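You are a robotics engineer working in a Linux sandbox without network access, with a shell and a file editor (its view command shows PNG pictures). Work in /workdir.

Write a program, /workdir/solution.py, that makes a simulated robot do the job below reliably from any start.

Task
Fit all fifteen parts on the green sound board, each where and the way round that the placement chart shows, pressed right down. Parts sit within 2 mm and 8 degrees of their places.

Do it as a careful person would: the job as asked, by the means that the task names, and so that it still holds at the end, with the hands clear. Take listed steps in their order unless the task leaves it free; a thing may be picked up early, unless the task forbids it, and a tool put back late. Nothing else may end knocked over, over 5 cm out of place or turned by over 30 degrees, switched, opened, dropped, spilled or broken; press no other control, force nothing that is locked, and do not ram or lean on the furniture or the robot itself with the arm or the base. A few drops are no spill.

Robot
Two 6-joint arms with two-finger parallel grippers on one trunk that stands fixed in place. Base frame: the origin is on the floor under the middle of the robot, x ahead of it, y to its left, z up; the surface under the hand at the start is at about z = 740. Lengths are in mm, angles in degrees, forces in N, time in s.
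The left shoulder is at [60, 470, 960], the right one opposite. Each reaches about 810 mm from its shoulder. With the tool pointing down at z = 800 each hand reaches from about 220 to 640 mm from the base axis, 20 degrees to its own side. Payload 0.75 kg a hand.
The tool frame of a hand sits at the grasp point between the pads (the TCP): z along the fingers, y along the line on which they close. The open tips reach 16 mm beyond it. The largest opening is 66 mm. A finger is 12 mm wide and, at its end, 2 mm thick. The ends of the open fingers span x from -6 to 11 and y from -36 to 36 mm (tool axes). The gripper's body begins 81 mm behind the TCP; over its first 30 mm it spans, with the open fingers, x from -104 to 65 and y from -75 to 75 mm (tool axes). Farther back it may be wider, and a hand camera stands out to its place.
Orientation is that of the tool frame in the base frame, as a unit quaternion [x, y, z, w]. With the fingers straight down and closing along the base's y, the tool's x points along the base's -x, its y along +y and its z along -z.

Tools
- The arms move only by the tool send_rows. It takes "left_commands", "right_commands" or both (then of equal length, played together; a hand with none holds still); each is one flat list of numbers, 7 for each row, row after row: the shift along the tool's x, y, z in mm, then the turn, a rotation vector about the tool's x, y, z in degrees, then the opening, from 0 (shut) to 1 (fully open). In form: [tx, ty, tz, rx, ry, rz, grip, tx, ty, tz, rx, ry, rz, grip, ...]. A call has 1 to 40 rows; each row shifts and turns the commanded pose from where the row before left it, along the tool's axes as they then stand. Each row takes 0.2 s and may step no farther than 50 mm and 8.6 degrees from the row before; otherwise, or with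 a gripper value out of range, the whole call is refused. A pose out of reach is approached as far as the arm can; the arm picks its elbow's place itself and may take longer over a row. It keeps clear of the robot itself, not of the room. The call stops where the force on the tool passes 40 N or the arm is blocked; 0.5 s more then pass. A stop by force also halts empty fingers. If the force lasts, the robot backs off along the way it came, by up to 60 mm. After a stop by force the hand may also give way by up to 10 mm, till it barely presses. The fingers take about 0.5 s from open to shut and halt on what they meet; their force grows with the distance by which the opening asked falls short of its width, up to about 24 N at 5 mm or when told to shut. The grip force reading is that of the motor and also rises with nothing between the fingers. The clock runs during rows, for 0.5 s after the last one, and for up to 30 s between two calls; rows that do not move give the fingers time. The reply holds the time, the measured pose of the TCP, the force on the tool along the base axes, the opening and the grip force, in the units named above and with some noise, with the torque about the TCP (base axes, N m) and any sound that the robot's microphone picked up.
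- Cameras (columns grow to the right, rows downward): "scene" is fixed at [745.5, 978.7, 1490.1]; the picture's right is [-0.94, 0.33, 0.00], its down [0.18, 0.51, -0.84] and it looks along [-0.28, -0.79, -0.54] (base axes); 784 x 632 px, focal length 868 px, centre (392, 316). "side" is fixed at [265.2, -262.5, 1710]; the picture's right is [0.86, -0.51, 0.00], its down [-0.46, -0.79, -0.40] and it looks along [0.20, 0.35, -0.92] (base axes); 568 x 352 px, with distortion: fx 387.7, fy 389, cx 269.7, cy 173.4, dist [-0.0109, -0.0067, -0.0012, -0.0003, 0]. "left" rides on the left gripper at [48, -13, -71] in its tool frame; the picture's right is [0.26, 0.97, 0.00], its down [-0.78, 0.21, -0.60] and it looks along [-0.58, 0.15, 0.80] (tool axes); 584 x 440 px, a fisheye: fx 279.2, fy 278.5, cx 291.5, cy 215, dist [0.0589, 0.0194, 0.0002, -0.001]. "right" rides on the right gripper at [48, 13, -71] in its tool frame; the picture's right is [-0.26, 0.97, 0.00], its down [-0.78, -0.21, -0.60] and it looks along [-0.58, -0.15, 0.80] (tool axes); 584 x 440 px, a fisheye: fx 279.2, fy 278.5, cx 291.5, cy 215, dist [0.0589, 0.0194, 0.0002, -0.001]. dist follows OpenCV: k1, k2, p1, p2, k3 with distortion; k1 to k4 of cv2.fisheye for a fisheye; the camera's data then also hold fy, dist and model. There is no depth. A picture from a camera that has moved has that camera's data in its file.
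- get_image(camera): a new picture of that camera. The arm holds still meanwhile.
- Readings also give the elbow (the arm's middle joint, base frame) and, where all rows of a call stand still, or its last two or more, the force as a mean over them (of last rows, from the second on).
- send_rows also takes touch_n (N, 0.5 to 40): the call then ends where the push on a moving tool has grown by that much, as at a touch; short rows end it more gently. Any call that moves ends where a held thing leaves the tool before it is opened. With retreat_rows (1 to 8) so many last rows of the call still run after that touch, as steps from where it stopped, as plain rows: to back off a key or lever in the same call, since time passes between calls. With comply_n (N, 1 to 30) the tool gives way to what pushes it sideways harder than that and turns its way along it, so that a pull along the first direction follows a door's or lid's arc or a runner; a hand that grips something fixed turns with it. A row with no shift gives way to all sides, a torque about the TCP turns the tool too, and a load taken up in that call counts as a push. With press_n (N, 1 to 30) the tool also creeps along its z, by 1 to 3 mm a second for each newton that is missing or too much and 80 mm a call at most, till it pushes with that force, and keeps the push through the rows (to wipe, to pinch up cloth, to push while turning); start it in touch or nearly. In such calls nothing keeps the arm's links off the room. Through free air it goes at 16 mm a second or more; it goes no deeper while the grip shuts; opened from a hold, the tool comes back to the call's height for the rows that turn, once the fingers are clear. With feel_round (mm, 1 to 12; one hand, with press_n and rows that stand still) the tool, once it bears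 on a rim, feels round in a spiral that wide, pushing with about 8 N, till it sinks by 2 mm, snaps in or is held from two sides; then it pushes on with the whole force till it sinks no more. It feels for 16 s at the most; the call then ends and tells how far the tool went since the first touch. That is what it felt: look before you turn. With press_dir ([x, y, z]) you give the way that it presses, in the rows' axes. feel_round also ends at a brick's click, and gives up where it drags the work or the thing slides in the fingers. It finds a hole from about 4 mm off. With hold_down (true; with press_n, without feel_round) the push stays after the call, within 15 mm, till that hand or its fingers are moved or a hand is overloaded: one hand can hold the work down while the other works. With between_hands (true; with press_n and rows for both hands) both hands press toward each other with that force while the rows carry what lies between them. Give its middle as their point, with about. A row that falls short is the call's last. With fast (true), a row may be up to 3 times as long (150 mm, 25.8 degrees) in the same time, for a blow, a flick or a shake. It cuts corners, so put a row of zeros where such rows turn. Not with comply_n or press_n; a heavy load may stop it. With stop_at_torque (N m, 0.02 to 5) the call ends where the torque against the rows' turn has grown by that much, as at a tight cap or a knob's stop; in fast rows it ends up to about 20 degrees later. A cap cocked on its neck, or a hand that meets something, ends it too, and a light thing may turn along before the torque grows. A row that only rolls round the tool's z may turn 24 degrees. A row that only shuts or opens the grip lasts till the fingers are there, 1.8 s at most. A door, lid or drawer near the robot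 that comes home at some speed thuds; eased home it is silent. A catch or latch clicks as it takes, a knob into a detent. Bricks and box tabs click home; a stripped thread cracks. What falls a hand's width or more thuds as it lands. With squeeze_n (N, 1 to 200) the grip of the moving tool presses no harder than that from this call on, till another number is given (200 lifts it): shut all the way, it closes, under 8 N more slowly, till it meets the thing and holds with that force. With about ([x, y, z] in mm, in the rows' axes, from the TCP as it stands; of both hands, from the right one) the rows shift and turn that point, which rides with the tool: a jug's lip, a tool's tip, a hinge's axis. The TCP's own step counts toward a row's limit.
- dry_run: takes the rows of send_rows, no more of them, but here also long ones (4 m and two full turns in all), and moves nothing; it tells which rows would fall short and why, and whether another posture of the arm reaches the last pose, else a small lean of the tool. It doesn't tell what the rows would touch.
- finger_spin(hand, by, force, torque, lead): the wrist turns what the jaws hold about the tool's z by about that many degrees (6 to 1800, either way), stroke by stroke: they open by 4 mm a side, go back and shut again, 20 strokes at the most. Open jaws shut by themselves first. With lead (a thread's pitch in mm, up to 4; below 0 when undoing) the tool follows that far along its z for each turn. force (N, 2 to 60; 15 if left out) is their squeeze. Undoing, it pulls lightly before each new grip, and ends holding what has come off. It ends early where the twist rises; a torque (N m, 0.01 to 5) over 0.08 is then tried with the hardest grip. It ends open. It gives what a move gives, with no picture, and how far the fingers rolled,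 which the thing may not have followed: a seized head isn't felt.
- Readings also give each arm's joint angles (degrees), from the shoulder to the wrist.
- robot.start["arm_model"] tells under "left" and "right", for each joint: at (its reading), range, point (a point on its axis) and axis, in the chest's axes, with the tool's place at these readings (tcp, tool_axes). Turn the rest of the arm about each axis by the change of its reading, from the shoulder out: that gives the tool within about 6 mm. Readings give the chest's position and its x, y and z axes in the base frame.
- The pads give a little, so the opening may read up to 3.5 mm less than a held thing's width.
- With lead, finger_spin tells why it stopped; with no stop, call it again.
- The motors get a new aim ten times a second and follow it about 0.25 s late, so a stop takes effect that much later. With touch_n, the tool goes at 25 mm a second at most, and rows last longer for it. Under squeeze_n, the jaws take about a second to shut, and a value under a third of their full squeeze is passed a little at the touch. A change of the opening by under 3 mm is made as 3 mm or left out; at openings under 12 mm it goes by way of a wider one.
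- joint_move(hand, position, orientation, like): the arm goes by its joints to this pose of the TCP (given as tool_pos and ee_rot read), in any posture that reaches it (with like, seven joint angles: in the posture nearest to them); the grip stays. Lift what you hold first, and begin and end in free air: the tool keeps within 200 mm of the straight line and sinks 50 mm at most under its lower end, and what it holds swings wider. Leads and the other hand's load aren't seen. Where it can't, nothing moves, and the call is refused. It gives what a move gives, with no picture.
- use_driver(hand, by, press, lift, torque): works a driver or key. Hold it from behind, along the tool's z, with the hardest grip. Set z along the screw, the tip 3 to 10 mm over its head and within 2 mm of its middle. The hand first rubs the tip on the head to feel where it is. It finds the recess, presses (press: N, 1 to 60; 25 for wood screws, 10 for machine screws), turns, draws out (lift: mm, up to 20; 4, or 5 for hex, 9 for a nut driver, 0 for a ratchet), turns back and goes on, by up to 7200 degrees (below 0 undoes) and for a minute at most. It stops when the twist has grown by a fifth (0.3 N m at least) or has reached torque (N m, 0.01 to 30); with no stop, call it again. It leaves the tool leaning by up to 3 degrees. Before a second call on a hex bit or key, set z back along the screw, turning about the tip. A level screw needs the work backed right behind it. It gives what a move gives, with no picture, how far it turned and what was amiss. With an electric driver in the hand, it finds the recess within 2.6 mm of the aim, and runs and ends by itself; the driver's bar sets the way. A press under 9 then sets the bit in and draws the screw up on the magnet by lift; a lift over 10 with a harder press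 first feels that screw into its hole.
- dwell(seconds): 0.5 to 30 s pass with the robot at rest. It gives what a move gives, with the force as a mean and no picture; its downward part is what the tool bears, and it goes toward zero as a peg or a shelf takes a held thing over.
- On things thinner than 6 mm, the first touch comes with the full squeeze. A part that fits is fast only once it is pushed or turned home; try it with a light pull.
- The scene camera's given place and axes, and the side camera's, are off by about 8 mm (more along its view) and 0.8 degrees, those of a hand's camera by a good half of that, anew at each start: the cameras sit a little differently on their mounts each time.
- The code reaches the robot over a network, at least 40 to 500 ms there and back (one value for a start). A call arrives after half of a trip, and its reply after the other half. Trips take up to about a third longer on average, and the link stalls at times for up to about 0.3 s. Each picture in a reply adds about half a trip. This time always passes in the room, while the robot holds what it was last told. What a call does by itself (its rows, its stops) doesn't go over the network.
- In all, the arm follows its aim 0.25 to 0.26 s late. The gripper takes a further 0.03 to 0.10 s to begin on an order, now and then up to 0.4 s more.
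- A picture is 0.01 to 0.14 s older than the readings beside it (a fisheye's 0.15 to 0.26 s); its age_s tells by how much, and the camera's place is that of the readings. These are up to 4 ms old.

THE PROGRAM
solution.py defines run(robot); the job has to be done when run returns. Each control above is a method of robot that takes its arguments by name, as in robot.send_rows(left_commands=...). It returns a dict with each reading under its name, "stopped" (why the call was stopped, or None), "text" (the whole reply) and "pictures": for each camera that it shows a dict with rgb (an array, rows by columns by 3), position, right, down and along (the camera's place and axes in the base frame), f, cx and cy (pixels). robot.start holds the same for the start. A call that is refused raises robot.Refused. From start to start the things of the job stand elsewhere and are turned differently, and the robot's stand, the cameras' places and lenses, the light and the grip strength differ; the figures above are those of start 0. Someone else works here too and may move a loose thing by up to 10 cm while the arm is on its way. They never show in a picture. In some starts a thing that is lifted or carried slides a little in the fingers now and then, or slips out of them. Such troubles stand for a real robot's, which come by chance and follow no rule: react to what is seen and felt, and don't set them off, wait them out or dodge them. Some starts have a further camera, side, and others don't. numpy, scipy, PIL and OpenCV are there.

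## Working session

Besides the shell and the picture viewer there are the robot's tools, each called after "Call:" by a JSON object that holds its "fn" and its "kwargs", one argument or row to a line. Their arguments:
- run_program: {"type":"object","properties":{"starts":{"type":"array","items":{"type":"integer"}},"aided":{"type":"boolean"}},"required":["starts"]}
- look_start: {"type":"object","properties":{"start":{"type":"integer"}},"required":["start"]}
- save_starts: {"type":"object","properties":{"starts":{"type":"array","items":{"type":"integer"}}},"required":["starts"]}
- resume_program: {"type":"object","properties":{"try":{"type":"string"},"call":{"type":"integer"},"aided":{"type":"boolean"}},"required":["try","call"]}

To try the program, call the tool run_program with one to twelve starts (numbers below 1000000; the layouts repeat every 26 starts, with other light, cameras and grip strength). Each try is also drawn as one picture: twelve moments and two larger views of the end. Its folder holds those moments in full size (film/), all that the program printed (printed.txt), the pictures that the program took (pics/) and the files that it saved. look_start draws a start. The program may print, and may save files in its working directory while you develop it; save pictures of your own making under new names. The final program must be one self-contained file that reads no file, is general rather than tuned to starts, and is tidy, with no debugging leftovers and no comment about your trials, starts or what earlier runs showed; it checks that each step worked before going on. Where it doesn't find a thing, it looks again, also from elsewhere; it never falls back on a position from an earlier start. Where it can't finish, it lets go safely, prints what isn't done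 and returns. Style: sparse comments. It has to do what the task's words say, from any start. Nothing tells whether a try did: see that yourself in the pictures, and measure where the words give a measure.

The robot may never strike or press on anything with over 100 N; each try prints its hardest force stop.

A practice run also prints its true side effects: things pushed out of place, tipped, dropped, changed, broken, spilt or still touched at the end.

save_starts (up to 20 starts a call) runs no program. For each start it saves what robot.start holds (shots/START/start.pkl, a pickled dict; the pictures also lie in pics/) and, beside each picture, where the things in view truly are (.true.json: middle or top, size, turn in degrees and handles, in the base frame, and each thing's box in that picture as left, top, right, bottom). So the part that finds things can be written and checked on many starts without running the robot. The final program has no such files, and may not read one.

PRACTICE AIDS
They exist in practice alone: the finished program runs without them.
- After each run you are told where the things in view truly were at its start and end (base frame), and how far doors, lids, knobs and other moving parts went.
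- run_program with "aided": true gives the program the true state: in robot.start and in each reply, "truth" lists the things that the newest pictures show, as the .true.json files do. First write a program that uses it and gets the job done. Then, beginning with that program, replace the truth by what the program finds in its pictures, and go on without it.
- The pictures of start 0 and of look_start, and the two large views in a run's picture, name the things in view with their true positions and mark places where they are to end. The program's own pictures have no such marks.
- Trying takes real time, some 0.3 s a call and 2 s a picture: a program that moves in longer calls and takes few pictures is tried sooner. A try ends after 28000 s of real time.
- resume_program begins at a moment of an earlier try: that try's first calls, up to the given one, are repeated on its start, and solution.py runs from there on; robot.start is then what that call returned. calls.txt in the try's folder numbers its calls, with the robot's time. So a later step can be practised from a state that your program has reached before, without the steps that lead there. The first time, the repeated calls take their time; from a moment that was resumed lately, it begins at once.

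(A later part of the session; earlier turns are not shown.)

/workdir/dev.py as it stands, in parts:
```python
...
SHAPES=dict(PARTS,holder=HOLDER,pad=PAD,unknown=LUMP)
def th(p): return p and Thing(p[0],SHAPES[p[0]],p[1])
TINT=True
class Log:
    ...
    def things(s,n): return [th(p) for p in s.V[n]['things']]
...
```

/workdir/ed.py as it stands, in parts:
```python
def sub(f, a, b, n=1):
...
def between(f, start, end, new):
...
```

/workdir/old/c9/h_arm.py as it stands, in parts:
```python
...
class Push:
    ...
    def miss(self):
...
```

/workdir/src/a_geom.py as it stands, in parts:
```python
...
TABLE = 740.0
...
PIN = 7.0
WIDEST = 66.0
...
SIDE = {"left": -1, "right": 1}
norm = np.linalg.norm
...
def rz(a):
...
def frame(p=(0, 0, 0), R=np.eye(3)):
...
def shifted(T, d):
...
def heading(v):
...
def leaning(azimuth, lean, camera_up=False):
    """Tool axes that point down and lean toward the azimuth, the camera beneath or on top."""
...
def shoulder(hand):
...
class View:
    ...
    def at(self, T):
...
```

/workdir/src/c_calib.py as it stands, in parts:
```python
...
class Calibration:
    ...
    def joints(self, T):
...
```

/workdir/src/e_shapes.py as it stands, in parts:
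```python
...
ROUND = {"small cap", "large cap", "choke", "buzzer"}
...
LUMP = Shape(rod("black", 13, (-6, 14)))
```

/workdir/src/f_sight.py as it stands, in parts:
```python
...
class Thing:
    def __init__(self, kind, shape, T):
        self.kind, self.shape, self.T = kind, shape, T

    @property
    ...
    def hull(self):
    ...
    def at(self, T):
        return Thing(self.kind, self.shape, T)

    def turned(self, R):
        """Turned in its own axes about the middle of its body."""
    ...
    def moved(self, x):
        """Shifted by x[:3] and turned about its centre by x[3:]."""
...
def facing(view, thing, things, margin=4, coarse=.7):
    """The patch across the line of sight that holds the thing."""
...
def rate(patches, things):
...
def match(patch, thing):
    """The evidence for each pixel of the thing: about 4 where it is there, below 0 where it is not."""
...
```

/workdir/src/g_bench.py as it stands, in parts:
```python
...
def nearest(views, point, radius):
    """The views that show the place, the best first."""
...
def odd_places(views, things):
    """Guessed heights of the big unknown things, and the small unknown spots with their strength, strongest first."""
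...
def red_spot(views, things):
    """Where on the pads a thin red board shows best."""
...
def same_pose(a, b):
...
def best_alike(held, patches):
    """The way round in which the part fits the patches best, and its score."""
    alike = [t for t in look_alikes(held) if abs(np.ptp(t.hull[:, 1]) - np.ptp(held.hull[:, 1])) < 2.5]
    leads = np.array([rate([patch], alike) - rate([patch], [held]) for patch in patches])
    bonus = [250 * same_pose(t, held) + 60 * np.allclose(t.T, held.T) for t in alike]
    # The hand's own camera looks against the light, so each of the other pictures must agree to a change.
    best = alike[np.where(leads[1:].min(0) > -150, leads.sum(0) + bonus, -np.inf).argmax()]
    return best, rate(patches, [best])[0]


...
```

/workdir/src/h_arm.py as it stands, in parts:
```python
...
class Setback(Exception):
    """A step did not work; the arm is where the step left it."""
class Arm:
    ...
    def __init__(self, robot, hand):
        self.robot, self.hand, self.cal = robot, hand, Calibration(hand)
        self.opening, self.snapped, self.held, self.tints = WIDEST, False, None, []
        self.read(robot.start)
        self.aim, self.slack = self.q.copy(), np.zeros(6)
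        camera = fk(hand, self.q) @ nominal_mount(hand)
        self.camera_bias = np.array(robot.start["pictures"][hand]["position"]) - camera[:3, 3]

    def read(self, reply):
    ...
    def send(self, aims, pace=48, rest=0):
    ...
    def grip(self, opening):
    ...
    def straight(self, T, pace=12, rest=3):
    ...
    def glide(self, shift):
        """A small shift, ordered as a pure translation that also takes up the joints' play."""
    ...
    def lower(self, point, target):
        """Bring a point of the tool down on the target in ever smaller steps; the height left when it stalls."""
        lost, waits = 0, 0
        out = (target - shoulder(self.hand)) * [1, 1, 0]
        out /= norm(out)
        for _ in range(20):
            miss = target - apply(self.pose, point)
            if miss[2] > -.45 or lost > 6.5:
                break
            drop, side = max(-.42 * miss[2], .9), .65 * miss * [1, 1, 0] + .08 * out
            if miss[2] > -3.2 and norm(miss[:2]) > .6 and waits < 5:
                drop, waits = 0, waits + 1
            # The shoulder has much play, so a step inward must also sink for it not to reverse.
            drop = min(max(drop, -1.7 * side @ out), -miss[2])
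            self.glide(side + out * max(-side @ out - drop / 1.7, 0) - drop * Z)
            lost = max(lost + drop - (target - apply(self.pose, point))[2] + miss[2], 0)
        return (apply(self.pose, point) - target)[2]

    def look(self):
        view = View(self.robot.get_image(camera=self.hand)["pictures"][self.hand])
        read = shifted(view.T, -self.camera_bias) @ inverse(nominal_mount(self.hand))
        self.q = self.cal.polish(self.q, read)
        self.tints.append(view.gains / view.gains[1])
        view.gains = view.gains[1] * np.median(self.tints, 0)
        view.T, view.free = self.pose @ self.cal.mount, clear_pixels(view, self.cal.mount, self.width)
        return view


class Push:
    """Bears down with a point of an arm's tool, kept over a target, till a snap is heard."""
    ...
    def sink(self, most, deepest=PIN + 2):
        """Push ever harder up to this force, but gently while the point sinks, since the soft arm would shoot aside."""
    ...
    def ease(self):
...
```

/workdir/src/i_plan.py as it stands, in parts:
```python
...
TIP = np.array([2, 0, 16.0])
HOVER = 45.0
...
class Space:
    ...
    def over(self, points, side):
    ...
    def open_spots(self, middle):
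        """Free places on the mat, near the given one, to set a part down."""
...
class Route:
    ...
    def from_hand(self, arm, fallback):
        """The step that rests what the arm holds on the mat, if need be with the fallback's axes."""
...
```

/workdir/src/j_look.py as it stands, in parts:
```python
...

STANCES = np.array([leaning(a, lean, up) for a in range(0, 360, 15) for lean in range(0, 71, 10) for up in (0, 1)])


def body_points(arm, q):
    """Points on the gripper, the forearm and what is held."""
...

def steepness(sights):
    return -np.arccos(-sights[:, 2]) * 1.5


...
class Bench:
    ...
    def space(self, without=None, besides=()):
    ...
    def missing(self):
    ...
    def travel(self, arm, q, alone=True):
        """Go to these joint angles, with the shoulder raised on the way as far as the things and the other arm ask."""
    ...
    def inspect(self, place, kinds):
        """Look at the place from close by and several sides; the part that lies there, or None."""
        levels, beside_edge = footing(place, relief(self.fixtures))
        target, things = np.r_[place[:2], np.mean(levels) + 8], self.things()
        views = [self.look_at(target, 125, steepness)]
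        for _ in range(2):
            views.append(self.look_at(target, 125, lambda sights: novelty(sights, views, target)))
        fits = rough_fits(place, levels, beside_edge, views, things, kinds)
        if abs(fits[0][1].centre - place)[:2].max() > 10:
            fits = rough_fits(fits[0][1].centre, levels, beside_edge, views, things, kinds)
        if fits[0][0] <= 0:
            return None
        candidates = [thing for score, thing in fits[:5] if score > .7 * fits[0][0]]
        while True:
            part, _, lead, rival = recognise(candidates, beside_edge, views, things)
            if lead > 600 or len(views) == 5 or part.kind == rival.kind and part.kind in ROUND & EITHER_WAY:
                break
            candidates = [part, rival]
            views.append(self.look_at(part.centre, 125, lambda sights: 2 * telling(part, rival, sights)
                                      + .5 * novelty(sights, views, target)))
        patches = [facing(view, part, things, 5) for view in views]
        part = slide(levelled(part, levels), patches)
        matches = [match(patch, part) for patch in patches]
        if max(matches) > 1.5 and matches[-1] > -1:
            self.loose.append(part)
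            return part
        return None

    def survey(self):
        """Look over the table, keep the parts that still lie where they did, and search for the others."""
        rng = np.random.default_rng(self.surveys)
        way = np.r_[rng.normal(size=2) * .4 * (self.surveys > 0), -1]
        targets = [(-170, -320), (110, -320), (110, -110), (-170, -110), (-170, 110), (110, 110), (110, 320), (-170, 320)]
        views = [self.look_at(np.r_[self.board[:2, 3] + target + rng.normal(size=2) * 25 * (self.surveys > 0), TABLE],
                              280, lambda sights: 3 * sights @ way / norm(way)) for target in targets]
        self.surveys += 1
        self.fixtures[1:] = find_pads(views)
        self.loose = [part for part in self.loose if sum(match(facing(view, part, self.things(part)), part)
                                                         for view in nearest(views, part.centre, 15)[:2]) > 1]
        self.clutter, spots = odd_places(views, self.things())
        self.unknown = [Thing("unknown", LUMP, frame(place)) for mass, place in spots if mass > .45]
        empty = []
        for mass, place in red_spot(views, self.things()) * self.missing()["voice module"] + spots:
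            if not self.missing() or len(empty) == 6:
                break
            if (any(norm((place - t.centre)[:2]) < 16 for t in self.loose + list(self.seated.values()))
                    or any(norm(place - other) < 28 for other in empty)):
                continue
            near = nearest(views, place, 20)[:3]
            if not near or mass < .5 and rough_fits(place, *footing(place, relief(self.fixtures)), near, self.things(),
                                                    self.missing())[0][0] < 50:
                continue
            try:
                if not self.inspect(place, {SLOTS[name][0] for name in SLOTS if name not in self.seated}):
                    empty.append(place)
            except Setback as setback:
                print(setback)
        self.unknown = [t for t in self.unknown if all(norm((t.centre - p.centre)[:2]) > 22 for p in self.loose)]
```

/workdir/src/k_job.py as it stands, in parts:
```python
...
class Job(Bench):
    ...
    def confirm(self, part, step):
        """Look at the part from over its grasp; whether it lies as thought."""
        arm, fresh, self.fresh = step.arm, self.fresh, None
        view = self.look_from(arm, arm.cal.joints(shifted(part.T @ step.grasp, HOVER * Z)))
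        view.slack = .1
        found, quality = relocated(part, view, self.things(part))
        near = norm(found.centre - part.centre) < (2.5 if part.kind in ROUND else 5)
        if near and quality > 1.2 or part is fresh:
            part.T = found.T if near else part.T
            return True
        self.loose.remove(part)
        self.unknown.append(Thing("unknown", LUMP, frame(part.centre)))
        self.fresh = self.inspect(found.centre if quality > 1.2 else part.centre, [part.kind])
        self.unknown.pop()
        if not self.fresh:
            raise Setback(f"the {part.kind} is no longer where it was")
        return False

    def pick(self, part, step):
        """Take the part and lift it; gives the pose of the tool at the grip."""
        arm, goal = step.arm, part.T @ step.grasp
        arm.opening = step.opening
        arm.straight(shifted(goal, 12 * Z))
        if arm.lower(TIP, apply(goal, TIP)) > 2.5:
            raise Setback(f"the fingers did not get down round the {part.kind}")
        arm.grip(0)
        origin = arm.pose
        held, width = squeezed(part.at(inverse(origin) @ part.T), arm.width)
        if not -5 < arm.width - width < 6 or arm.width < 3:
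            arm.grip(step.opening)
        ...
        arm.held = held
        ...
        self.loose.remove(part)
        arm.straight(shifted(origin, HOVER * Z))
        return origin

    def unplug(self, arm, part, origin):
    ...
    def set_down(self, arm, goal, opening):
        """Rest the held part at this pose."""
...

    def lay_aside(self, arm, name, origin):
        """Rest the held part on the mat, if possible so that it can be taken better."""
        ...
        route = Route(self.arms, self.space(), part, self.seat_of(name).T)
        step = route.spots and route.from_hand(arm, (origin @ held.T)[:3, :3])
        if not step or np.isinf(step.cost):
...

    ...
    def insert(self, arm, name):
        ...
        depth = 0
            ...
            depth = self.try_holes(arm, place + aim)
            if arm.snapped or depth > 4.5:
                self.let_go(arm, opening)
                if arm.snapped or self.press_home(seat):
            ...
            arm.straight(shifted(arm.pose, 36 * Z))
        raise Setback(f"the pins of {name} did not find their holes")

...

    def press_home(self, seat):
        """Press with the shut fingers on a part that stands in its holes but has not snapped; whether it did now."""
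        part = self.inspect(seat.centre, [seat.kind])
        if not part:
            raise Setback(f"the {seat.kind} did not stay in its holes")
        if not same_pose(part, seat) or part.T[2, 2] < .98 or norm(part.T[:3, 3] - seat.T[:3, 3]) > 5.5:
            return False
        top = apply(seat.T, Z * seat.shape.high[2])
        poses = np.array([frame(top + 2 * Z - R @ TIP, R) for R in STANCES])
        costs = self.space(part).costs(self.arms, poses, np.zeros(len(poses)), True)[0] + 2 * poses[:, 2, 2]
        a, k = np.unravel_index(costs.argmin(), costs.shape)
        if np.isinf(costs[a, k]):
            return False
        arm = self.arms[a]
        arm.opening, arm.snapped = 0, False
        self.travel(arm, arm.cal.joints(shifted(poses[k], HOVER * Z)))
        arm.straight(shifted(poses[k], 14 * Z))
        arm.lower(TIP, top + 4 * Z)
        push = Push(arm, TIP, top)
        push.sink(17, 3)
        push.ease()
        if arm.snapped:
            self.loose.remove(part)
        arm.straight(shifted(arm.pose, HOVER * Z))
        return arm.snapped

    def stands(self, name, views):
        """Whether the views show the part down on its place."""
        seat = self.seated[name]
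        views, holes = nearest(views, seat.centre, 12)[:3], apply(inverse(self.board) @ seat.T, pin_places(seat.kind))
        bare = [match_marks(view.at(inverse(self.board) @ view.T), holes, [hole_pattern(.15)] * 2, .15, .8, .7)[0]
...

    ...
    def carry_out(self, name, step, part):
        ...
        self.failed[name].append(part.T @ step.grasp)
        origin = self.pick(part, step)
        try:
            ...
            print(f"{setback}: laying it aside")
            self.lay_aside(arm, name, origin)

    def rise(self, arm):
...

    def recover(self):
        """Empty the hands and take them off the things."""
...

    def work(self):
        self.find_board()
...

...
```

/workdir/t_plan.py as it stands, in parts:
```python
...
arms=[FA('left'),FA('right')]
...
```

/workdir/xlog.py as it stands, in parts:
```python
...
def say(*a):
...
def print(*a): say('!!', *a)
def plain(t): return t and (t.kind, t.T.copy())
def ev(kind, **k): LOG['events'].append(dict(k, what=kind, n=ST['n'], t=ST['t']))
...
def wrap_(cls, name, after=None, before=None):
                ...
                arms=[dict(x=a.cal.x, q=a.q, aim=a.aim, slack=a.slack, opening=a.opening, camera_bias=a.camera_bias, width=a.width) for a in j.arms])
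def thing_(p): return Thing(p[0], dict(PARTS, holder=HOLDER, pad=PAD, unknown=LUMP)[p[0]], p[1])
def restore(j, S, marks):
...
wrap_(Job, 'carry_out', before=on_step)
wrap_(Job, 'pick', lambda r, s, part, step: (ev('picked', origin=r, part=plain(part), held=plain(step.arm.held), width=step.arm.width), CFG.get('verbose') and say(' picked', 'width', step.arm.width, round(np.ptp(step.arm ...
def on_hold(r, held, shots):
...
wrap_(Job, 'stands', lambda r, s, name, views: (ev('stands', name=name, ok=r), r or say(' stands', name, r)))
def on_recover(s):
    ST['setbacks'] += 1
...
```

```bash
cd /workdir && for s in 33 50; do echo == $s; grep -v -E "confirm True|atlas| picked| show | lower |cal " runs/038_start$s/log.txt | cut -c1-170 | tail -n 48; done
```

```text
== 33
[586 35m]  push SNAP -0.0 0.3 0.4 0.9 0.9 1.1 1.4 2.0 2.3 3.5 3.9 4.2 4.3 7.1 F 9.5 xy [ 0.4 -0.8] q2 53
[588 35m] C3 FIT right cost 0.2 lean 45 open 20 at [-132.  -43.   -7.] tilt 90 roll 89 yaw -156
[653 38m]  push SNAP -1.0 -1.0 -1.0 -0.2 0.1 0.4 1.1 1.1 1.2 (2)1.2 (4)1.1 (-2)0.1 (-4)0.0 (-6)0.2 (-8)0.0 (-10)0.7 (6)2.7 2.9 2.9 2.9 (8)2.9 (10)3.1 3.1 3.0 3.0 3.1 3.0 
[655 38m] BZ1 FIT right cost 0.1 lean 22 open 24 at [-118.   21.   -4.] tilt 0 roll 74 yaw -44
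[717 40m]  push SNAP -0.4 0.4 0.5 1.1 1.1 1.1 1.1 1.2 1.3 (2)1.7 1.7 (-2)2.3 2.3 2.3 2.3 (-4)2.3 (-6)2.4 (-8)2.6 (-10)2.9 2.9 2.9 2.9 (0)3.1 3.1 3.5 3.5 3.5 3.6 4.4 7.0 F
[719 40m] C4 via left cost 2.1 lean 20 open 20 at [-140.  263.   -7.] tilt 90 roll 90 yaw 55
[741 41m] C4 FIT right cost 0.1 lean 52 open 20 at [-201.   35.   -7.] tilt 90 roll 90 yaw -75
[815 44m]  push SNAP -0.9 -0.9 -0.6 -0.4 -0.4 -0.4 0.7 0.9 1.3 (2)1.4 (4)1.3 (-2)0.3 (-4)0.3 (-6)0.4 (-8)0.1 (-10)0.1 (6)2.4 2.4 2.5 2.6 (8)2.5 (10)2.6 (0)2.6 2.7 3.3 3.4
[817 44m] J2 via right cost 4.8 lean 38 open 23 at [-221.  129.   -8.] tilt 90 roll 180 yaw 160
[841 45m] J2 via left cost 2.4 lean 45 open 23 at [-182.  122.   -2.] tilt 180 roll -90 yaw -90
[873 45m] J2 FIT right cost 0.2 lean 52 open 23 at [-179.  124.   -8.] tilt 90 roll -0 yaw -90
[882 46m] inspect [-179.  124.   -8.] ('terminal', 'tilt 90 roll -0 yaw -90') (14013, 2395, 'terminal', 3) [3.0, 1.9, 3.4]
[882 46m]  confirm False [0. 0. 0. 0. 0. 0.] 1.1
[882 46m] J2 FIT right cost 0.2 lean 52 open 23 at [-179.  125.   -8.] tilt 90 roll -0 yaw -90
[925 48m]  push SNAP -1.1 -0.9 -0.2 -0.2 -0.2 -0.1 1.1 1.2 2.2 2.7 2.8 (1.2)3.1 3.9 4.8 6.1 F 8.5 xy [ 0.4 -0.5] q2 44
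[927 48m] J1 via right cost 5.3 lean 14 open 23 at [ 130. -138.   -9.] tilt 90 roll -90 yaw -86
[950 49m] J1 FIT left cost 0.5 lean 52 open 23 at [-201.   78.   -9.] tilt 90 roll -90 yaw 75
[976 50m] !! the jack cannot be fitted as it is held: laying it aside
[976 50m] !! there is no place to rest the jack
[976 50m] !! out of the left arm's reach
[993 51m] survey {'jack': 1} 3 [[-2.0, 66.0]]
[993 51m] J3 via left cost 6.9 lean 38 open 23 at [ 15. 116.  -5.] tilt 110 roll -179 yaw 109
[995 51m] heard ['heard: thud']
[1012 52m] J3 via right cost 4.5 lean 45 open 23 at [-201.   79.   -8.] tilt 90 roll 180 yaw 90
[1037 52m] J3 via left cost 2.4 lean 38 open 19 at [-201.   82.   -2.] tilt 180 roll -90 yaw -30
[1061 53m] J3 FIT right cost 0.2 lean 52 open 19 at [-203.   85.   -6.] tilt 90 roll 90 yaw -45
[1096 55m]  push SNAP -0.3 0.1 0.2 0.4 2.4 2.9 3.3 6.0 F 7.5 xy [-0.6 -0.2] q2 42
[1098 55m] C5 via right cost 5.5 lean 41 open 31 at [127.  54. -10.] tilt 90 roll -0 yaw -97
[1122 55m] !! the fingers missed the film cap
[1146 57m] inspect [280. 316.  -8.] None None [-4.7, 4.3, 3.4]
[1154 57m] inspect [142.  68.  -8.] ('film cap', 'tilt 90 roll -0 yaw -80') (13060, 2317, 'film cap', 3) [2.6, 4.7, 4.8]
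[1161 58m] inspect [-284.  -66.   -8.] None None [2.6, 4.7, 4.8]
[1168 58m] inspect [-122.  590.   -8.] ('jack', 'tilt 90 roll 90 yaw 177') (16500, 2577, 'jack', 3) [4.4, 3.3, 2.7]
[1168 58m] survey {} 3 [[280.0, 316.0], [260.0, 312.0], [40.0, -34.0], [-284.0, -66.0], [-274.0, -46.0], [-296.0, -4.0], [-284.0, -26.0]]
[1168 58m] J1 via left cost 2.9 lean 14 open 23 at [-122.  588.   -9.] tilt 90 roll 90 yaw 177
[1201 59m] J1 FIT right cost 0.3 lean 52 open 23 at [-166.  131.   -9.] tilt 90 roll 90 yaw -165
[1245 61m]  push SNAP -0.8 -0.6 -0.4 0.9 1.4 1.9 2.3 3.5 4.3 4.6 7.5 F 8.5 xy [-0.3  0.9] q2 50
[1247 62m] C5 via right cost 12.8 lean 41 open 33 at [140.  72. -10.] tilt 90 roll -0 yaw -80
[1257 62m] !! the fingers missed the film cap
[1283 64m] inspect [144.  80.  -8.] ('film cap', 'tilt 90 roll 0 yaw -91') (14911, 2314, 'film cap', 3) [2.8, 4.4, 4.6]
[1283 64m] survey {} 3 [[48.0, -72.0], [-270.0, -142.0]]
[1283 64m] VR1 via right cost 2.1 lean 3 open 22 at [-117.   63.   -7.] tilt 93 roll 0 yaw 51
[1309 65m] VR1 FIT right cost 0.1 lean 48 open 22 at [-147.   61.   -7.] tilt 93 roll -0 yaw 165
[1351 67m]  push SNAP -0.1 0.2 0.2 0.3 0.4 0.8 1.0 2.3 3.3 6.6 F 8.5 xy [ 0.3 -0.5] q2 37
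[1370 68m] survey {} 3 [[-4.0, 66.0]]
[1388 69m] survey {} 3 [[-300.0, 186.0], [-34.0, 338.0], [-60.0, 326.0]]
[1400 70m] !! Not fitted: C5 (film cap)
[1400 70m] end; seated 14
== 50
[844 46m]  push SNAP -0.4 0.0 0.5 0.8 1.6 2.5 2.7 3.4 3.6 5.6 6.9 F 7.5 xy [ 0.2 -0.7] q2 53
[846 47m] C3 via left cost 2.2 lean 0 open 20 at [-33. 276.  -7.] tilt 90 roll 90 yaw 167
[870 48m] C3 FIT right cost 0.1 lean 52 open 20 at [-236.  127.   -7.] tilt 90 roll 90 yaw -60
[911 49m]  push SNAP -1.3 -1.2 -1.0 -0.7 0.2 0.6 0.6 0.9 (2)2.0 2.4 3.0 3.1 6.4 F 10.5 xy [-0.8 -0.4] q2 52
[913 49m] C4 via right cost 3.7 lean 28 open 35 at [117.   1.  -7.] tilt 90 roll 91 yaw 107
[933 50m] C4 FIT right cost 0.1 lean 52 open 20 at [-151.   53.   -7.] tilt 90 roll 91 yaw 165
[976 52m]  push SNAP -0.3 -0.2 0.1 0.6 0.7 0.7 2.9 3.1 3.7 3.7 6.7 F 8.5 xy [-0.9 -0.3] q2 51
[978 52m] J2 via right cost 4.5 lean 45 open 23 at [-153.  142.   -8.] tilt 90 roll -180 yaw 80
[998 53m] J2 via left cost 2.4 lean 45 open 23 at [-155.   94.   -2.] tilt 180 roll -90 yaw -90
[1023 53m] J2 FIT right cost 0.2 lean 52 open 23 at [-154.   96.   -8.] tilt 90 roll -0 yaw -90
[1033 54m] inspect [-154.   96.   -8.] ('terminal', 'tilt 90 roll 0 yaw -90') (19592, 1893, 'terminal', 3) [3.1, 4.0, 3.9]
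[1033 54m]  confirm False [0. 0. 0. 0. 0. 0.] 1.2
[1033 54m] J2 FIT right cost 0.2 lean 52 open 23 at [-154.   96.   -8.] tilt 90 roll 0 yaw -90
[1071 56m]  push SNAP -0.6 -0.4 -0.2 0.2 0.6 1.0 1.9 2.3 5.6 F 8.5 xy [ 0.3 -1.1] q2 45
[1073 56m] J3 via left cost 6.6 lean 0 open 23 at [ 16. 301.  -8.] tilt 90 roll 180 yaw -102
[1094 57m] J3 via left cost 4.5 lean 45 open 23 at [-194.  127.   -8.] tilt 90 roll 180 yaw -105
[1119 57m] J3 via left cost 2.4 lean 38 open 19 at [-153.   83.   -2.] tilt 180 roll -90 yaw 75
[1145 58m] J3 FIT right cost 0.2 lean 52 open 19 at [-154.   87.   -6.] tilt 90 roll 90 yaw -90
[1185 60m]  push SNAP -0.8 -0.6 -0.5 0.0 0.1 1.3 2.3 2.5 3.2 6.2 F 6.5 xy [-0.6 -0.2] q2 43
[1187 60m] C5 FIT right cost 1.8 lean 38 open 26 at [-233.   28.  -10.] tilt 90 roll 0 yaw 52
[1226 62m]  push SNAP -1.4 -1.3 0.0 0.1 0.1 0.1 0.2 0.2 (1.2)0.0 (-1.2)0.1 (2.4)-0.1 (-2.4)3.0 4.0 6.1 F 8.5 xy [ 0.1 -0.3] q2 41
[1228 62m] VR1 via left cost 2.4 lean 21 open 22 at [-144.  214.   -7.] tilt 93 roll -0 yaw 123
[1254 63m] VR1 FIT right cost 0.3 lean 41 open 22 at [-151.   62.   -7.] tilt 93 roll -0 yaw 150
[1306 65m]  push no -1.3 -1.2 -0.8 0.5 2.7 3.7 4.2 4.5 4.9 5.4 5.4 5.4 5.4 5.5 5.6 6.7 6.9 7.4 7.5 8.4 8.7 9.1 F 14 xy [-2.6  0.5] q2 39
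[1314 65m] inspect [-42. -68.   7.] None None [4.6]
[1314 65m] !! the volume did not stay in its holes
[1339 67m] inspect [-305. -106.   -8.] None None [4.6]
[1345 67m] inspect [-305. -234.   -8.] None None [4.6]
[1352 68m] inspect [275. 236.  -8.] None None [4.6]
[1359 68m] inspect [-15. 174.   4.] None None [4.6]
[1359 68m] survey {'buzzer': 1, 'volume': 1} 3 [[-305.0, -106.0], [-305.0, -234.0], [275.0, 236.0], [-15.0, 174.0], [15.0, 180.0]]
[1388 71m] inspect [163.  80.  -8.] None (-2413, -2413, 'volume', 5) [-1.3, -1.7, -1.8]
[1395 71m] inspect [259. 178.  -8.] None None [-1.3, -1.7, -1.8]
[1395 71m] survey {'buzzer': 1, 'volume': 1} 3 [[-305.0, 360.0]]
[1418 72m] inspect [ 203. -164.   -8.] None None [-1.3, -1.7, -1.8]
[1424 73m] inspect [ 141. -358.   -8.] None None [-1.3, -1.7, -1.8]
[1434 74m] inspect [ 219. -254.   -8.] ('volume', 'tilt 110 roll -165 yaw 178') (24017, 348, 'volume', 5) [0.2, 1.2, 1.6]
[1444 76m] inspect [ 207. -238.   -8.] None (-175, -175, 'volume', 5) [-0.5, -0.6, -0.5]
[1450 76m] inspect [ -5. -36.   6.] ('buzzer', 'tilt 12 roll 120 yaw -26') (4171, 23, 'buzzer', 3) [0.9, 1.5, 1.4]
[1450 76m] survey {} 3 [[-65.0, -176.0], [203.0, -164.0], [141.0, -358.0], [-3.0, 64.0], [251.0, 180.0]]
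[1450 76m] BZ1 FIT right cost 0.3 lean 13 open 24 at [ -4. -33.   5.] tilt 12 roll 120 yaw -26
[1458 77m] inspect [ -4. -33.   5.] None None [-0.4]
[1458 77m] !! the buzzer is no longer where it was
[1482 78m] !! a place could not be looked at
[1488 79m] inspect [275. 238.  -8.] None None [-0.4, 0.2]
[1488 79m] survey {'buzzer': 1, 'volume': 1} 3 [[261.0, 188.0], [275.0, 238.0]]
[1500 80m] !! Not fitted: BZ1 (buzzer), VR1 (volume)
[1500 80m] end; seated 13
```

```bash
cd /workdir && grep -h -E "pulled|push (no|SNAP)" runs/03[67]_start*/log.txt | awk '{ if ($3=="push") {n=split($0,a," F "); m=split(a[1],b," "); last=$4" "b[m]} else {sub(/.*pulled/,""); print last, substr($0,1,95)} }' | sort | awk 'NR%2==0' | head -40; for s in 40 30; do echo == $s; grep -E "push no|PRESS|!!" runs/038_start$s/log.txt | cut -c1-210 | head -n 14; done
```

```text
SNAP (-2)6.3  [(1, -10), (14, -4), (22, -4), (35, -5)] w 13.8 (array([ 1.,  1., 35.]), (10, 0.0))
SNAP (-2)7.1  [(1, -11), (14, -6), (22, -5), (34, -5)] w 11.7 (array([-1.,  0., 33.]), (2, 1.0))
SNAP (-2.4)6.1  [(0, -11), (12, -5), (19, -5), (32, -5)] w 22.7 (array([ 2.1, -6. , 32.6]), (5, 0.0))
SNAP (2)6.5  [(0, -5), (6, -4), (18, -4), (30, -5)] w 13.6 (array([ 1., -1., 41.]), (1, -7.0))
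SNAP (2)6.6  [(1, -12), (15, -4), (22, -4), (33, -4)] w 13.5 (array([-1.,  2., 33.]), (16, -1.0))
SNAP (2)7.0  [(1, -10), (12, -5), (22, -5), (35, -4)] w 13.6 (array([ 1., -1., 35.]), (11, 0.0))
SNAP (2)7.7  [(2, -9), (16, -5), (25, -4), (36, -4)] w 11.5 (array([ 0., -1., 35.]), (1, -1.0))
SNAP (2.8)7.5  [(0, -12), (11, -6), (19, -6), (30, -6)] w 13.6 (array([ 1., -3., 31.]), (13, 1.0))
SNAP (4)6.7  [(1, -9), (3, -12), (20, -4), (30, -3)] w 15.6 (array([-1. , -4. , 29.3]), (6, 0.0))
SNAP (5.6)6.9  [(1, -9), (13, -3), (22, -4), (32, -4)] w 13.6 (array([ 0., -2., 32.]), (11, 1.0))
SNAP 6.5  [(1, -9), (12, -6), (19, -5), (29, -5)] w 13.8 (array([ 0.,  6., 29.]), (15, 0.0))
SNAP 6.7  [(1, -13), (17, -6), (23, -5), (33, -5)] w 15.6 (array([-1. , -1. , 33.3]), (12, 1.0))
SNAP 6.8  [(1, -11), (2, -14), (22, -3), (33, -4)] w 15.6 (array([-1. ,  1. , 33.3]), (9, 0.0))
SNAP 7.1  [(1, -10), (2, -14), (21, -4), (31, -5)] w 15.6 (array([-2. , -1. , 30.3]), (12, 0.0))
SNAP 7.2  [(1, -10), (14, -5), (22, -5), (33, -5)] w 11.7 (array([-2.,  2., 33.]), (2, 0.0))
SNAP 7.2  [(2, -9), (16, -4), (24, -4), (32, -4)] w 15.6 (array([-1. ,  3. , 31.3]), (14, 0.0))
SNAP 7.3  [(1, -12), (16, -6), (24, -6), (35, -5)] w 13.8 (array([-1.,  0., 35.]), (10, 0.0))
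SNAP 7.4  [(9, -4), (17, -5), (24, -4), (36, -4)] w 11.5 (array([-2.,  1., 35.]), (1, 1.0))
SNAP 7.5  [(3, -12), (17, -5), (24, -5), (36, -4)] w 11.5 (array([ 0.,  1., 35.]), (1, 0.0))
SNAP 7.7  [(1, -11), (15, -4), (22, -4), (33, -4)] w 15.6 (array([-1. ,  0. , 32.3]), (9, 0.0))
SNAP 8.5  [(1, -10), (13, -5), (22, -5), (34, -5)] w 15.6 (array([-1. ,  0. , 33.3]), (12, 0.0))
no -0.1  [(4, -4), (10, -5), (21, -5), (32, -5)] w 13.6 (array([-1., -2., 40.]), (5, -6.0))
no -0.4  [(8, -5), (16, -4), (23, -4), (36, -4)] w 11.5 (array([-1., -1., 43.]), (2, 10.0))
no -0.7  [(6, -5), (15, -4), (22, -5), (34, -5)] w 22.7 (array([-2.9,  0. , 41.6]), (0, -1.0))
no 0.1  [(5, -4), (14, -5), (22, -5), (33, -4)] w 11.7 (array([-1.,  1., 40.]), (2, 5.0))
no 10.6  [(7, -6), (15, -5), (24, -6), (35, -5)] w 15.9 (array([-3. ,  0. , 39.3]), (17, 0.0))
no 2.3  [(5, -5), (13, -4), (21, -4), (32, -5)] w 15.6 (array([ 0. , -4. , 39.3]), (9, -5.0))
no 5.8  [(0, -10), (12, -4), (20, -5), (33, -4)] w 15.2 (array([ 0. ,  1. , 35.3]), (12, -2.0))
no 8.5  [(0, -15), (13, -5), (20, -6), (31, -5)] w 15.6 (array([-1. , -3. , 33.3]), (11, 0.0))
== 40
[430 31m]  push no -0.3 -0.5 -0.5 -0.5 -0.6 -0.8 -0.8 -0.9 (2)-0.8 (4)-0.6 (-2)-0.4 (-4)-0.4 F 8.5 xy [-0.3 -0.3] q2 65
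[598 37m]  push no -0.2 -0.4 -0.4 -0.4 -0.6 -0.5 -0.4 0.0 (2)0.7 0.7 0.7 0.5 (4)1.9 2.2 3.9 4.0 4.4 4.9 5.0 5.6 5.6 5.5 5.6 5.5 (5.2)5.4 5.4 (2.8)5.6 5.6 (6.4)5.5 5.5 (1.6)5.8 5.8 F 14 xy [-0.7 -1.3] q2 62
[606 37m] !! the buzzer did not stay in its holes
[788 45m]  push no -2.1 -2.2 -2.1 -2.1 -2.1 -2.0 -2.0 (1.2)-2.0 (-1.2)-1.9 (2.4)-1.8 (-2.4)-2.0 F 8.5 xy [-0.7 -0. ] q2 63
[814 46m]  push no -2.1 -2.2 -2.1 -2.1 -2.2 -2.0 -2.0 (1.2)-1.9 (-1.2)-1.9 (2.4)-1.9 (-2.4)-1.7 F 8.5 xy [-0.3 -1. ] q2 63
[1026 54m]  push no -0.4 -0.5 -0.5 -0.4 -0.4 -0.4 -0.4 (2)-0.5 (4)-0.5 (-2)-0.3 (-4)-0.4 F 8.5 xy [-0.7  1.6] q2 60
[1072 56m]  push no -0.3 -0.1 -0.1 -0.0 -0.1 -0.0 -0.0 (2)0.0 (4)-0.0 (-2)-0.2 (-4)0.3 (-6)0.4 (-8)0.5 (-10)0.6 (6)1.5 1.5 1.5 1.6 (8)1.4 (10)1.5 (0)1.9 1.9 2.2 2.3 2.3 2.4 2.5 2.5 (1.2)2.5 2.5 (-1.2)2.8 2.9 (2
[1572 79m] !! the terminal cannot be fitted as it is held: laying it aside
[1645 83m]  push no -0.4 -0.4 -0.4 -0.4 -0.5 -0.6 -0.6 -0.8 (1.2)-0.5 (-1.2)-0.5 (2.4)-0.5 (-2.4)-1.0 F 8.5 xy [-0.8 -0.3] q2 60
[1687 85m]  push no -0.8 -0.5 -0.5 -0.3 0.6 0.7 2.1 2.3 2.5 3.8 3.8 3.8 3.9 3.9 3.8 3.8 3.7 3.8 3.8 (1.2)3.8 3.8 (-1.2)3.7 3.7 (2.4)3.7 3.7 (-2.4)3.5 3.5 F 14 xy [-0.   0.8] q2 63
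[1688 85m] !! the right arm stopped: stopped in row 5 (right hand): the force on the tool passed its limit at 40 N (the readings are from after the stop); the commanded pose is now the measured one: laying it a
[1689 85m] !! the right arm stopped: stopped in row 6 (right hand): the force on the tool passed its limit at 40 N (the readings are from after the stop); the commanded pose is now the measured one
[1883 95m]  push no -1.7 -1.8 -0.8 -0.8 -1.0 0.9 3.5 3.7 3.7 3.7 3.7 3.7 3.7 3.7 3.6 3.6 3.6 3.6 (1.2)3.5 3.6 (-1.2)3.5 3.5 (2.4)3.4 3.5 (-2.4)3.7 3.7 F 14 xy [ 0.4 -1.2] q2 52
[2004 103m] !! Not fitted: T1 (transformer), BZ1 (buzzer), J3 (terminal)
== 30
[166 17m] !! the fingers did not get down round the terminal
[203 20m] !! the fingers did not get down round the terminal
[1301 66m] !! the right arm stopped: stopped in row 16 (right hand): the arm was blocked; the commanded pose is now the measured one
[1302 66m] !! the right arm stopped: stopped in row 3 (right hand): the arm was blocked; the commanded pose is now the measured one
[1303 66m] !! the right arm stopped: stopped in row 3 (right hand): the arm was blocked; the commanded pose is now the measured one
[1306 66m] !! the right arm stopped: stopped in row 3 (right hand): the arm was blocked; the commanded pose is now the measured one
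[1307 66m] !! the right arm stopped: stopped in row 3 (right hand): the arm was blocked; the commanded pose is now the measured one
[1310 66m] !! the right arm stopped: stopped in row 3 (right hand): the arm was blocked; the commanded pose is now the measured one
[1313 67m] !! the right arm stopped: stopped in row 3 (right hand): the arm was blocked; the commanded pose is now the measured one
[1316 67m] !! the right arm stopped: stopped in row 3 (right hand): the arm was blocked; the commanded pose is now the measured one
[1319 67m] !! the right arm stopped: stopped in row 3 (right hand): the arm was blocked; the commanded pose is now the measured one
[1322 67m] !! the right arm stopped: stopped in row 3 (right hand): the arm was blocked; the commanded pose is now the measured one
[1325 67m] !! the right arm stopped: stopped in row 3 (right hand): the arm was blocked (forearm on something outside); the commanded pose is now the measured one
```

```bash
cd /workdir && mkdir -p old/c11 && cp src/*.py xlog.py old/c11/ && cat > /tmp/e1.py <<'EOF'
exec(open('/workdir/ed.py').read())
# lead carried by a thing
sub('f_sight.py','''    def __init__(self, kind, shape, T):
        self.kind, self.shape, self.T = kind, shape, T
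''','''    """A shape at a pose; its lead is how much better that pose explained the pictures than the next best."""

    def __init__(self, kind, shape, T, lead=0):
        self.kind, self.shape, self.T, self.lead = kind, shape, T, lead
''')
sub('f_sight.py','return Thing(self.kind, self.shape, T)','return Thing(self.kind, self.shape, T, self.lead)')
sub('g_bench.py','bonus = [250 * same_pose(t, held) +','bonus = [np.clip(held.lead, 250, 1200) * same_pose(t, held) +')
sub('j_look.py','''        if max(matches) > 1.5 and matches[-1] > -1:
            self.loose.append(part)
''','''        if max(matches) > 2.3 or np.mean(matches) > 1.15:
            part.lead = lead
            self.loose.append(part)
''')
sub('j_look.py','if lead > 600 or len(views) == 5','if lead > SURE or len(views) == 5')
sub('j_look.py','''for up in (0, 1)])

''','''for up in (0, 1)])
SURE = 600

''')
between('j_look.py','''        self.loose = [part for part in self.loose if sum(''','''            if not self.missing() or len(empty) == 6:''','''        gone = [part for part in self.loose if sum(match(facing(view, part, self.things(part)), part)
                                                   for view in nearest(views, part.centre, 15)[:2]) < 1]
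        self.loose = [part for part in self.loose if part not in gone]
        self.clutter, spots = odd_places(views, self.things())
        spots = [(mass, place) for mass, place in spots if within_reach(place)]
        self.unknown = [Thing("unknown", LUMP, frame(place)) for mass, place in spots if mass > .45]
        hints = [(1, part.centre) for part in gone] + red_spot(views, self.things()) * self.missing()["voice module"]
        empty = []
        for mass, place in hints + spots:
''')
sub('j_look.py','''        self.unknown = [t for t in self.unknown if all(norm((t.centre - p.centre)[:2]) > 22 for p in self.loose)]''',
'''        known = self.loose + list(self.seated.values())
        self.unknown = [t for t in self.unknown if all(norm((t.centre - p.centre)[:2]) > 22 for p in known)]''')
sub('j_look.py','''def steepness(sights):''','''def within_reach(place):
    return place[0] > 250 and min(norm((place - shoulder(hand))[:2]) for hand in SIDE) < 765


def steepness(sights):''')
# lower: relief after a stall; caught
sub('h_arm.py','''        lost, waits = 0, 0
''','''        lost, waits, touching = 0, 0, self.aim
''')
sub('h_arm.py','''+ miss[2], 0)
        return (apply''','''+ miss[2], 0)
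            touching = self.aim if lost < 2.5 else touching
        if lost > 4.5:
            self.send([touching], rest=1)
        return (apply''')
sub('h_arm.py','''    def look(self):
''','''    def caught(self):
        """Lift gently; whether what is held stays down."""
        aim, slack, before = self.aim, self.slack, self.pose
        self.glide(9 * Z)
        if (self.pose - before)[2, 3] > 3:
            return False
        self.send([aim], rest=2)
        self.slack = slack
        return True

    def look(self):
''')
sub('k_job.py','''        if near and quality > 1.2 or part is fresh:
''','''        if near and quality > 1.2 and (part.lead > SURE or part.kind in ROUND) or part is fresh:
''')
sub('k_job.py','''            if arm.snapped or depth > 4.5:
''','''            if arm.snapped or 4.5 < depth < PIN + 1 or depth > 2.5 and arm.caught():
''')
sub('k_job.py','''        raise Setback(f"the pins of {name} did not find their holes")''','''        self.moves[name] += 5
        raise Setback(f"the pins of {name} did not find their holes")''')
between('k_job.py','''    def press_home(self, seat):''','''    def stands(self, name, views):''','''    def press_home(self, seat):
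        """Press with the shut fingers on a part that stands in its holes but has not snapped; whether it did now."""
        found = self.inspect(seat.centre, [seat.kind])
        if found and (found.T[2, 2] < .94 or norm((found.T - seat.T)[:2, 3]) > 4):
            return False
        part = found or seat.moved([0, 0, 3, 0, 0, 0])
        self.loose += [part] * (not found)
        crown = seat.hull[seat.hull[:, 2] > seat.hull[:, 2].max() - 1]
        top = (crown.min(0) + crown.max(0)) / 2
        edges = TIP - 5.5 * np.sign(STANCES[:, 2, :1].round(3)) * X
        poses = np.array([frame(top + 2 * Z - R @ edge, R) for R, edge in zip(STANCES, edges)])
        costs = self.space(part).costs(self.arms, poses, np.zeros(len(poses)), True)[0] + 2 * poses[:, 2, 2]
        a, k = np.unravel_index(costs.argmin(), costs.shape)
        if np.isinf(costs[a, k]):
            raise Setback(f"the {seat.kind} cannot be pressed")
        arm = self.arms[a]
        arm.opening, arm.snapped = 0, False
        self.travel(arm, arm.cal.joints(shifted(poses[k], HOVER * Z)))
        arm.straight(shifted(poses[k], 16 * Z), rest=4)
        arm.lower(edges[k], top + 6 * Z)
        push = Push(arm, edges[k], top)
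        push.sink(24, 3)
        push.ease()
        arm.straight(shifted(arm.pose, HOVER * Z))
        if not arm.snapped:
            raise Setback(f"the {seat.kind} did not snap in")
        self.loose.remove(part)
        return True

''')
sub('k_job.py','''        """Whether the views show the part down on its place."""
        seat = self.seated[name]
''','''        """Whether the views show the part down on its place and the right way round."""
        seat = self.seated[name]
        patches = [facing(view, seat, self.things(seat)) for view in views]
        if np.subtract(*rate(patches, [seat.turned(rz(180)), seat])) > SURE:
            return False
''')
# never drop
sub('k_job.py','''        """Take the part and lift it; gives the pose of the tool at the grip."""''','''        """Take the part and lift it."""''')
sub('k_job.py','''        origin = arm.pose
        held, width''','''        origin = arm.origin = arm.pose
        held, width''')
sub('k_job.py','''        arm.straight(shifted(origin, HOVER * Z))
        return origin
''','''        arm.straight(shifted(origin, HOVER * Z))
''')
sub('h_arm.py','''self.opening, self.snapped, self.held, self.tints = WIDEST, False, None, []''','''self.opening, self.snapped, self.held, self.origin, self.tints = WIDEST, False, None, None, []''')
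sub('k_job.py','def lay_aside(self, arm, name, origin):','def lay_aside(self, arm, name):')
sub('k_job.py','route.from_hand(arm, (origin @ held.T)[:3, :3])','route.from_hand(arm, (arm.origin @ held.T)[:3, :3])')
sub('k_job.py','''        origin = self.pick(part, step)''','''        self.pick(part, step)''')
sub('k_job.py','self.lay_aside(arm, name, origin)','self.lay_aside(arm, name)')
between('k_job.py','''    def recover(self):''','''    def work(self):''','''    def put_back(self, arm):
        """Rest the held part where it came from or, failing that, on any free spot."""
        spots = self.space().open_spots([370, 0, TABLE])
        for tool in [arm.origin] + [frame(spot, leaning(heading(spot - shoulder(arm.hand)), 20, True)) for spot in spots]:
            part = arm.held.at(tool @ arm.held.T)
            try:
                self.rise(arm)
                return self.set_down(arm, shifted(part.T, -self.space().over(part.hull, 1).min() * Z), arm.width + 7)
            except Setback as setback:
                print(setback)
                if not arm.held:
                    return

    def recover(self):
        """Empty the hands and take them off the things."""
        for arm in self.arms:
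            if arm.held and arm.width >= 3:
                self.put_back(arm)
            arm.held = None
            try:
                self.rise(arm)
            except Setback as setback:
                print(setback)

''')
sub('xlog.py',"origin=r,","origin=step.arm.origin,")
sub('xlog.py',"def plain(t): return t and (t.kind, t.T.copy())","def plain(t): return t and (t.kind, t.T.copy(), t.lead)")
sub('xlog.py',"[p[0]], p[1])","[p[0]], *p[1:])")
sub('dev.py',"Thing(p[0],SHAPES[p[0]],p[1])","Thing(p[0],SHAPES[p[0]],*p[1:])")
sub('xlog.py',"def on_recover(s):","wrap_(Arm, 'caught', lambda r, a: say(' caught', r))\ndef on_recover(s):")
EOF
python /tmp/e1.py && grep -n "def set_down" -A12 src/k_job.py | head -5; cat t_plan.py | cut -c1-260; sed -n 1,200p src/a_geom.py | grep -n -E "LOW|HIGH|def leeway|def leaning" ; grep -n "def leeway" -A5 src/a_geom.py src/c_calib.py
```

```text
142:    def set_down(self, arm, goal, opening):
143-        """Rest the held part at this pose."""
144-        held, tool = arm.held, goal @ inverse(arm.held.T)
145-        tool[2, 3] += max(-self.space().room(tool[None], opening, 1)[0] - .8, 0)
146-        self.travel(arm, arm.cal.joints(shifted(tool, HOVER * Z)))
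exec(open('/workdir/dev.py').read())
class FA:
    def __init__(s,h): s.hand=h;s.cal=Calibration(h)
arms=[FA('left'),FA('right')]
def layout(s):
    b=np.r_[BOARDS[s],754.];B=frame(b)
    fixed=[Thing('holder',HOLDER,B)]+[Thing('pad',PAD,frame([b[0],b[1]+d,740])) for d in (190,-190)]
    H=relief(fixed);parts=[]
    for t in truths(s):
        if t['name'] not in KIND: continue
        k=KIND[t['name']];p=np.array(t['centre']);sh=PARTS[k]
        if t['tilt']<45: R=rz(t['yaw']+90);T=frame(p-R@sh.middle,R)
        else:
            roll=90 if k in ROUND or k=='jack' else 180 if k in('terminal','amplifier') else 0
            hd=t['yaw']+(180 if roll==90 else -90)
            if t['tilt']>108:
                hd=max((hd,hd+180),key=lambda a:H[cells(p-rz(a)@X*11)]);R=rz(hd)@ry(t['tilt']-90)@lying(k,roll);T=frame(p-R@sh.middle,R)
            else:
                R=rz(hd)@lying(k,roll);T=frame(p-R@sh.middle,R);T[2,3]=resting(k,R,np.r_[p[:2],740]).T[2,3]
        parts.append(Thing(k,sh,T))
    P=grid(*AREA,1);d=np.minimum(P[...,0]-b[0]-145,215-abs(P[...,1]-b[1]));O=np.where(d>0,765+2.2*d,740)
    d=np.minimum(P[...,1]-b[1]-385,95-abs(P[...,0]-b[0]));O=np.maximum(O,np.where(d>0,np.minimum(765+2.2*d,850),740))
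    return B,fixed,parts,O.astype(np.float32)

def job(s):
    B,fixed,parts,O=layout(s)
    for p in parts:
        if O[cells(p.centre)]>741: O[norm(grid(*AREA,1)[...,:2]-p.centre[:2],axis=-1)<60]=740
    j=Job.__new__(Job);j.arms=arms;j.board=B;j.fixtures=fixed;j.loose=parts;j.unknown=[];j.seated={};j.clutter=O
    j.order,j.moves,j.failed,j.pulls,j.urgency=list(ORDER),collections.Counter(),collections.defaultdict(list),[],{}
    return j
def simulate(j,s):
    t0=time.time();j.rank();t1=time.time();out=collections.defaultdict(str);steps=0;B=j.board
    while True:
        c=j.choose()
        if not c: break
        name,st,p=c;T=p.T@st.grasp;j.moves[name]+=1;steps+=1
        if not out[name]: out[name]=f'{st.cost:.1f}'
        out[name]+=st.arm.hand[0] if abs(st.grasp[2,1])<.01 and abs(T[2,1])<.02 else st.arm.hand[0].upper()
        q2=st.arm.cal.joints(T)[1]
        if q2>67: out[name]+=f'({q2:.0f})'
        j.loose.remove(p)
        if st.last:
            j.seated[name]=p.at(st.goal);q2=st.arm.cal.joints(st.goal@st.grasp)[1]
            if q2>65 or st.cost>1.5: out[name]+=f'[{q2:.0f},{st.cost:.1f}]'
        else: j.loose.append(p.at(st.goal))
    todo=[n for n in SLOTS if n not in j.seated]
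    print(s,'LEFT' if todo else 'ok',todo and (todo,[(p.kind,(p.centre-B[:3,3]).round().tolist()) for p in j.loose]) or '',steps,f'{t1-t0:.0f}+{time.time()-t1:.0f}s',' '.join(f'{n}:{t}' if len(t)>5 or t!=t.lower() else n for n,t in out.items()),flush=True)
for s in map(int,sys.argv[1:]): simulate(job(s),s)
80:def leaning(azimuth, lean, camera_up=False):
89:LOW = np.array([-18, -100, 26, -150, 6, -173.0])
90:HIGH = np.array([170, 69, 150, 150, 120, 173.0])
135:def leeway(q):
137:    return np.nan_to_num(np.minimum(q - LOW, HIGH - q).min(-1), nan=-99)
src/a_geom.py:135:def leeway(q):
src/a_geom.py-136-    """Degrees left to the nearest joint limit; negative when out of reach."""
src/a_geom.py-137-    return np.nan_to_num(np.minimum(q - LOW, HIGH - q).min(-1), nan=-99)
src/a_geom.py-138-
src/a_geom.py-139-
src/a_geom.py-140-def jacobian(hand, q):
--
src/c_calib.py:33:    def leeway(self, q):
src/c_calib.py-34-        return np.minimum(leeway(q), leeway(q + self.zeros * np.eye(6)[4]))
src/c_calib.py-35-
src/c_calib.py-36-    def polish(self, q0, T):
src/c_calib.py-37-        """Joint angles near the coarse readings q0 that give the finer pose reading T."""
src/c_calib.py-38-        q, noise = q0.copy(), np.repeat([.1, .05], 3)
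```

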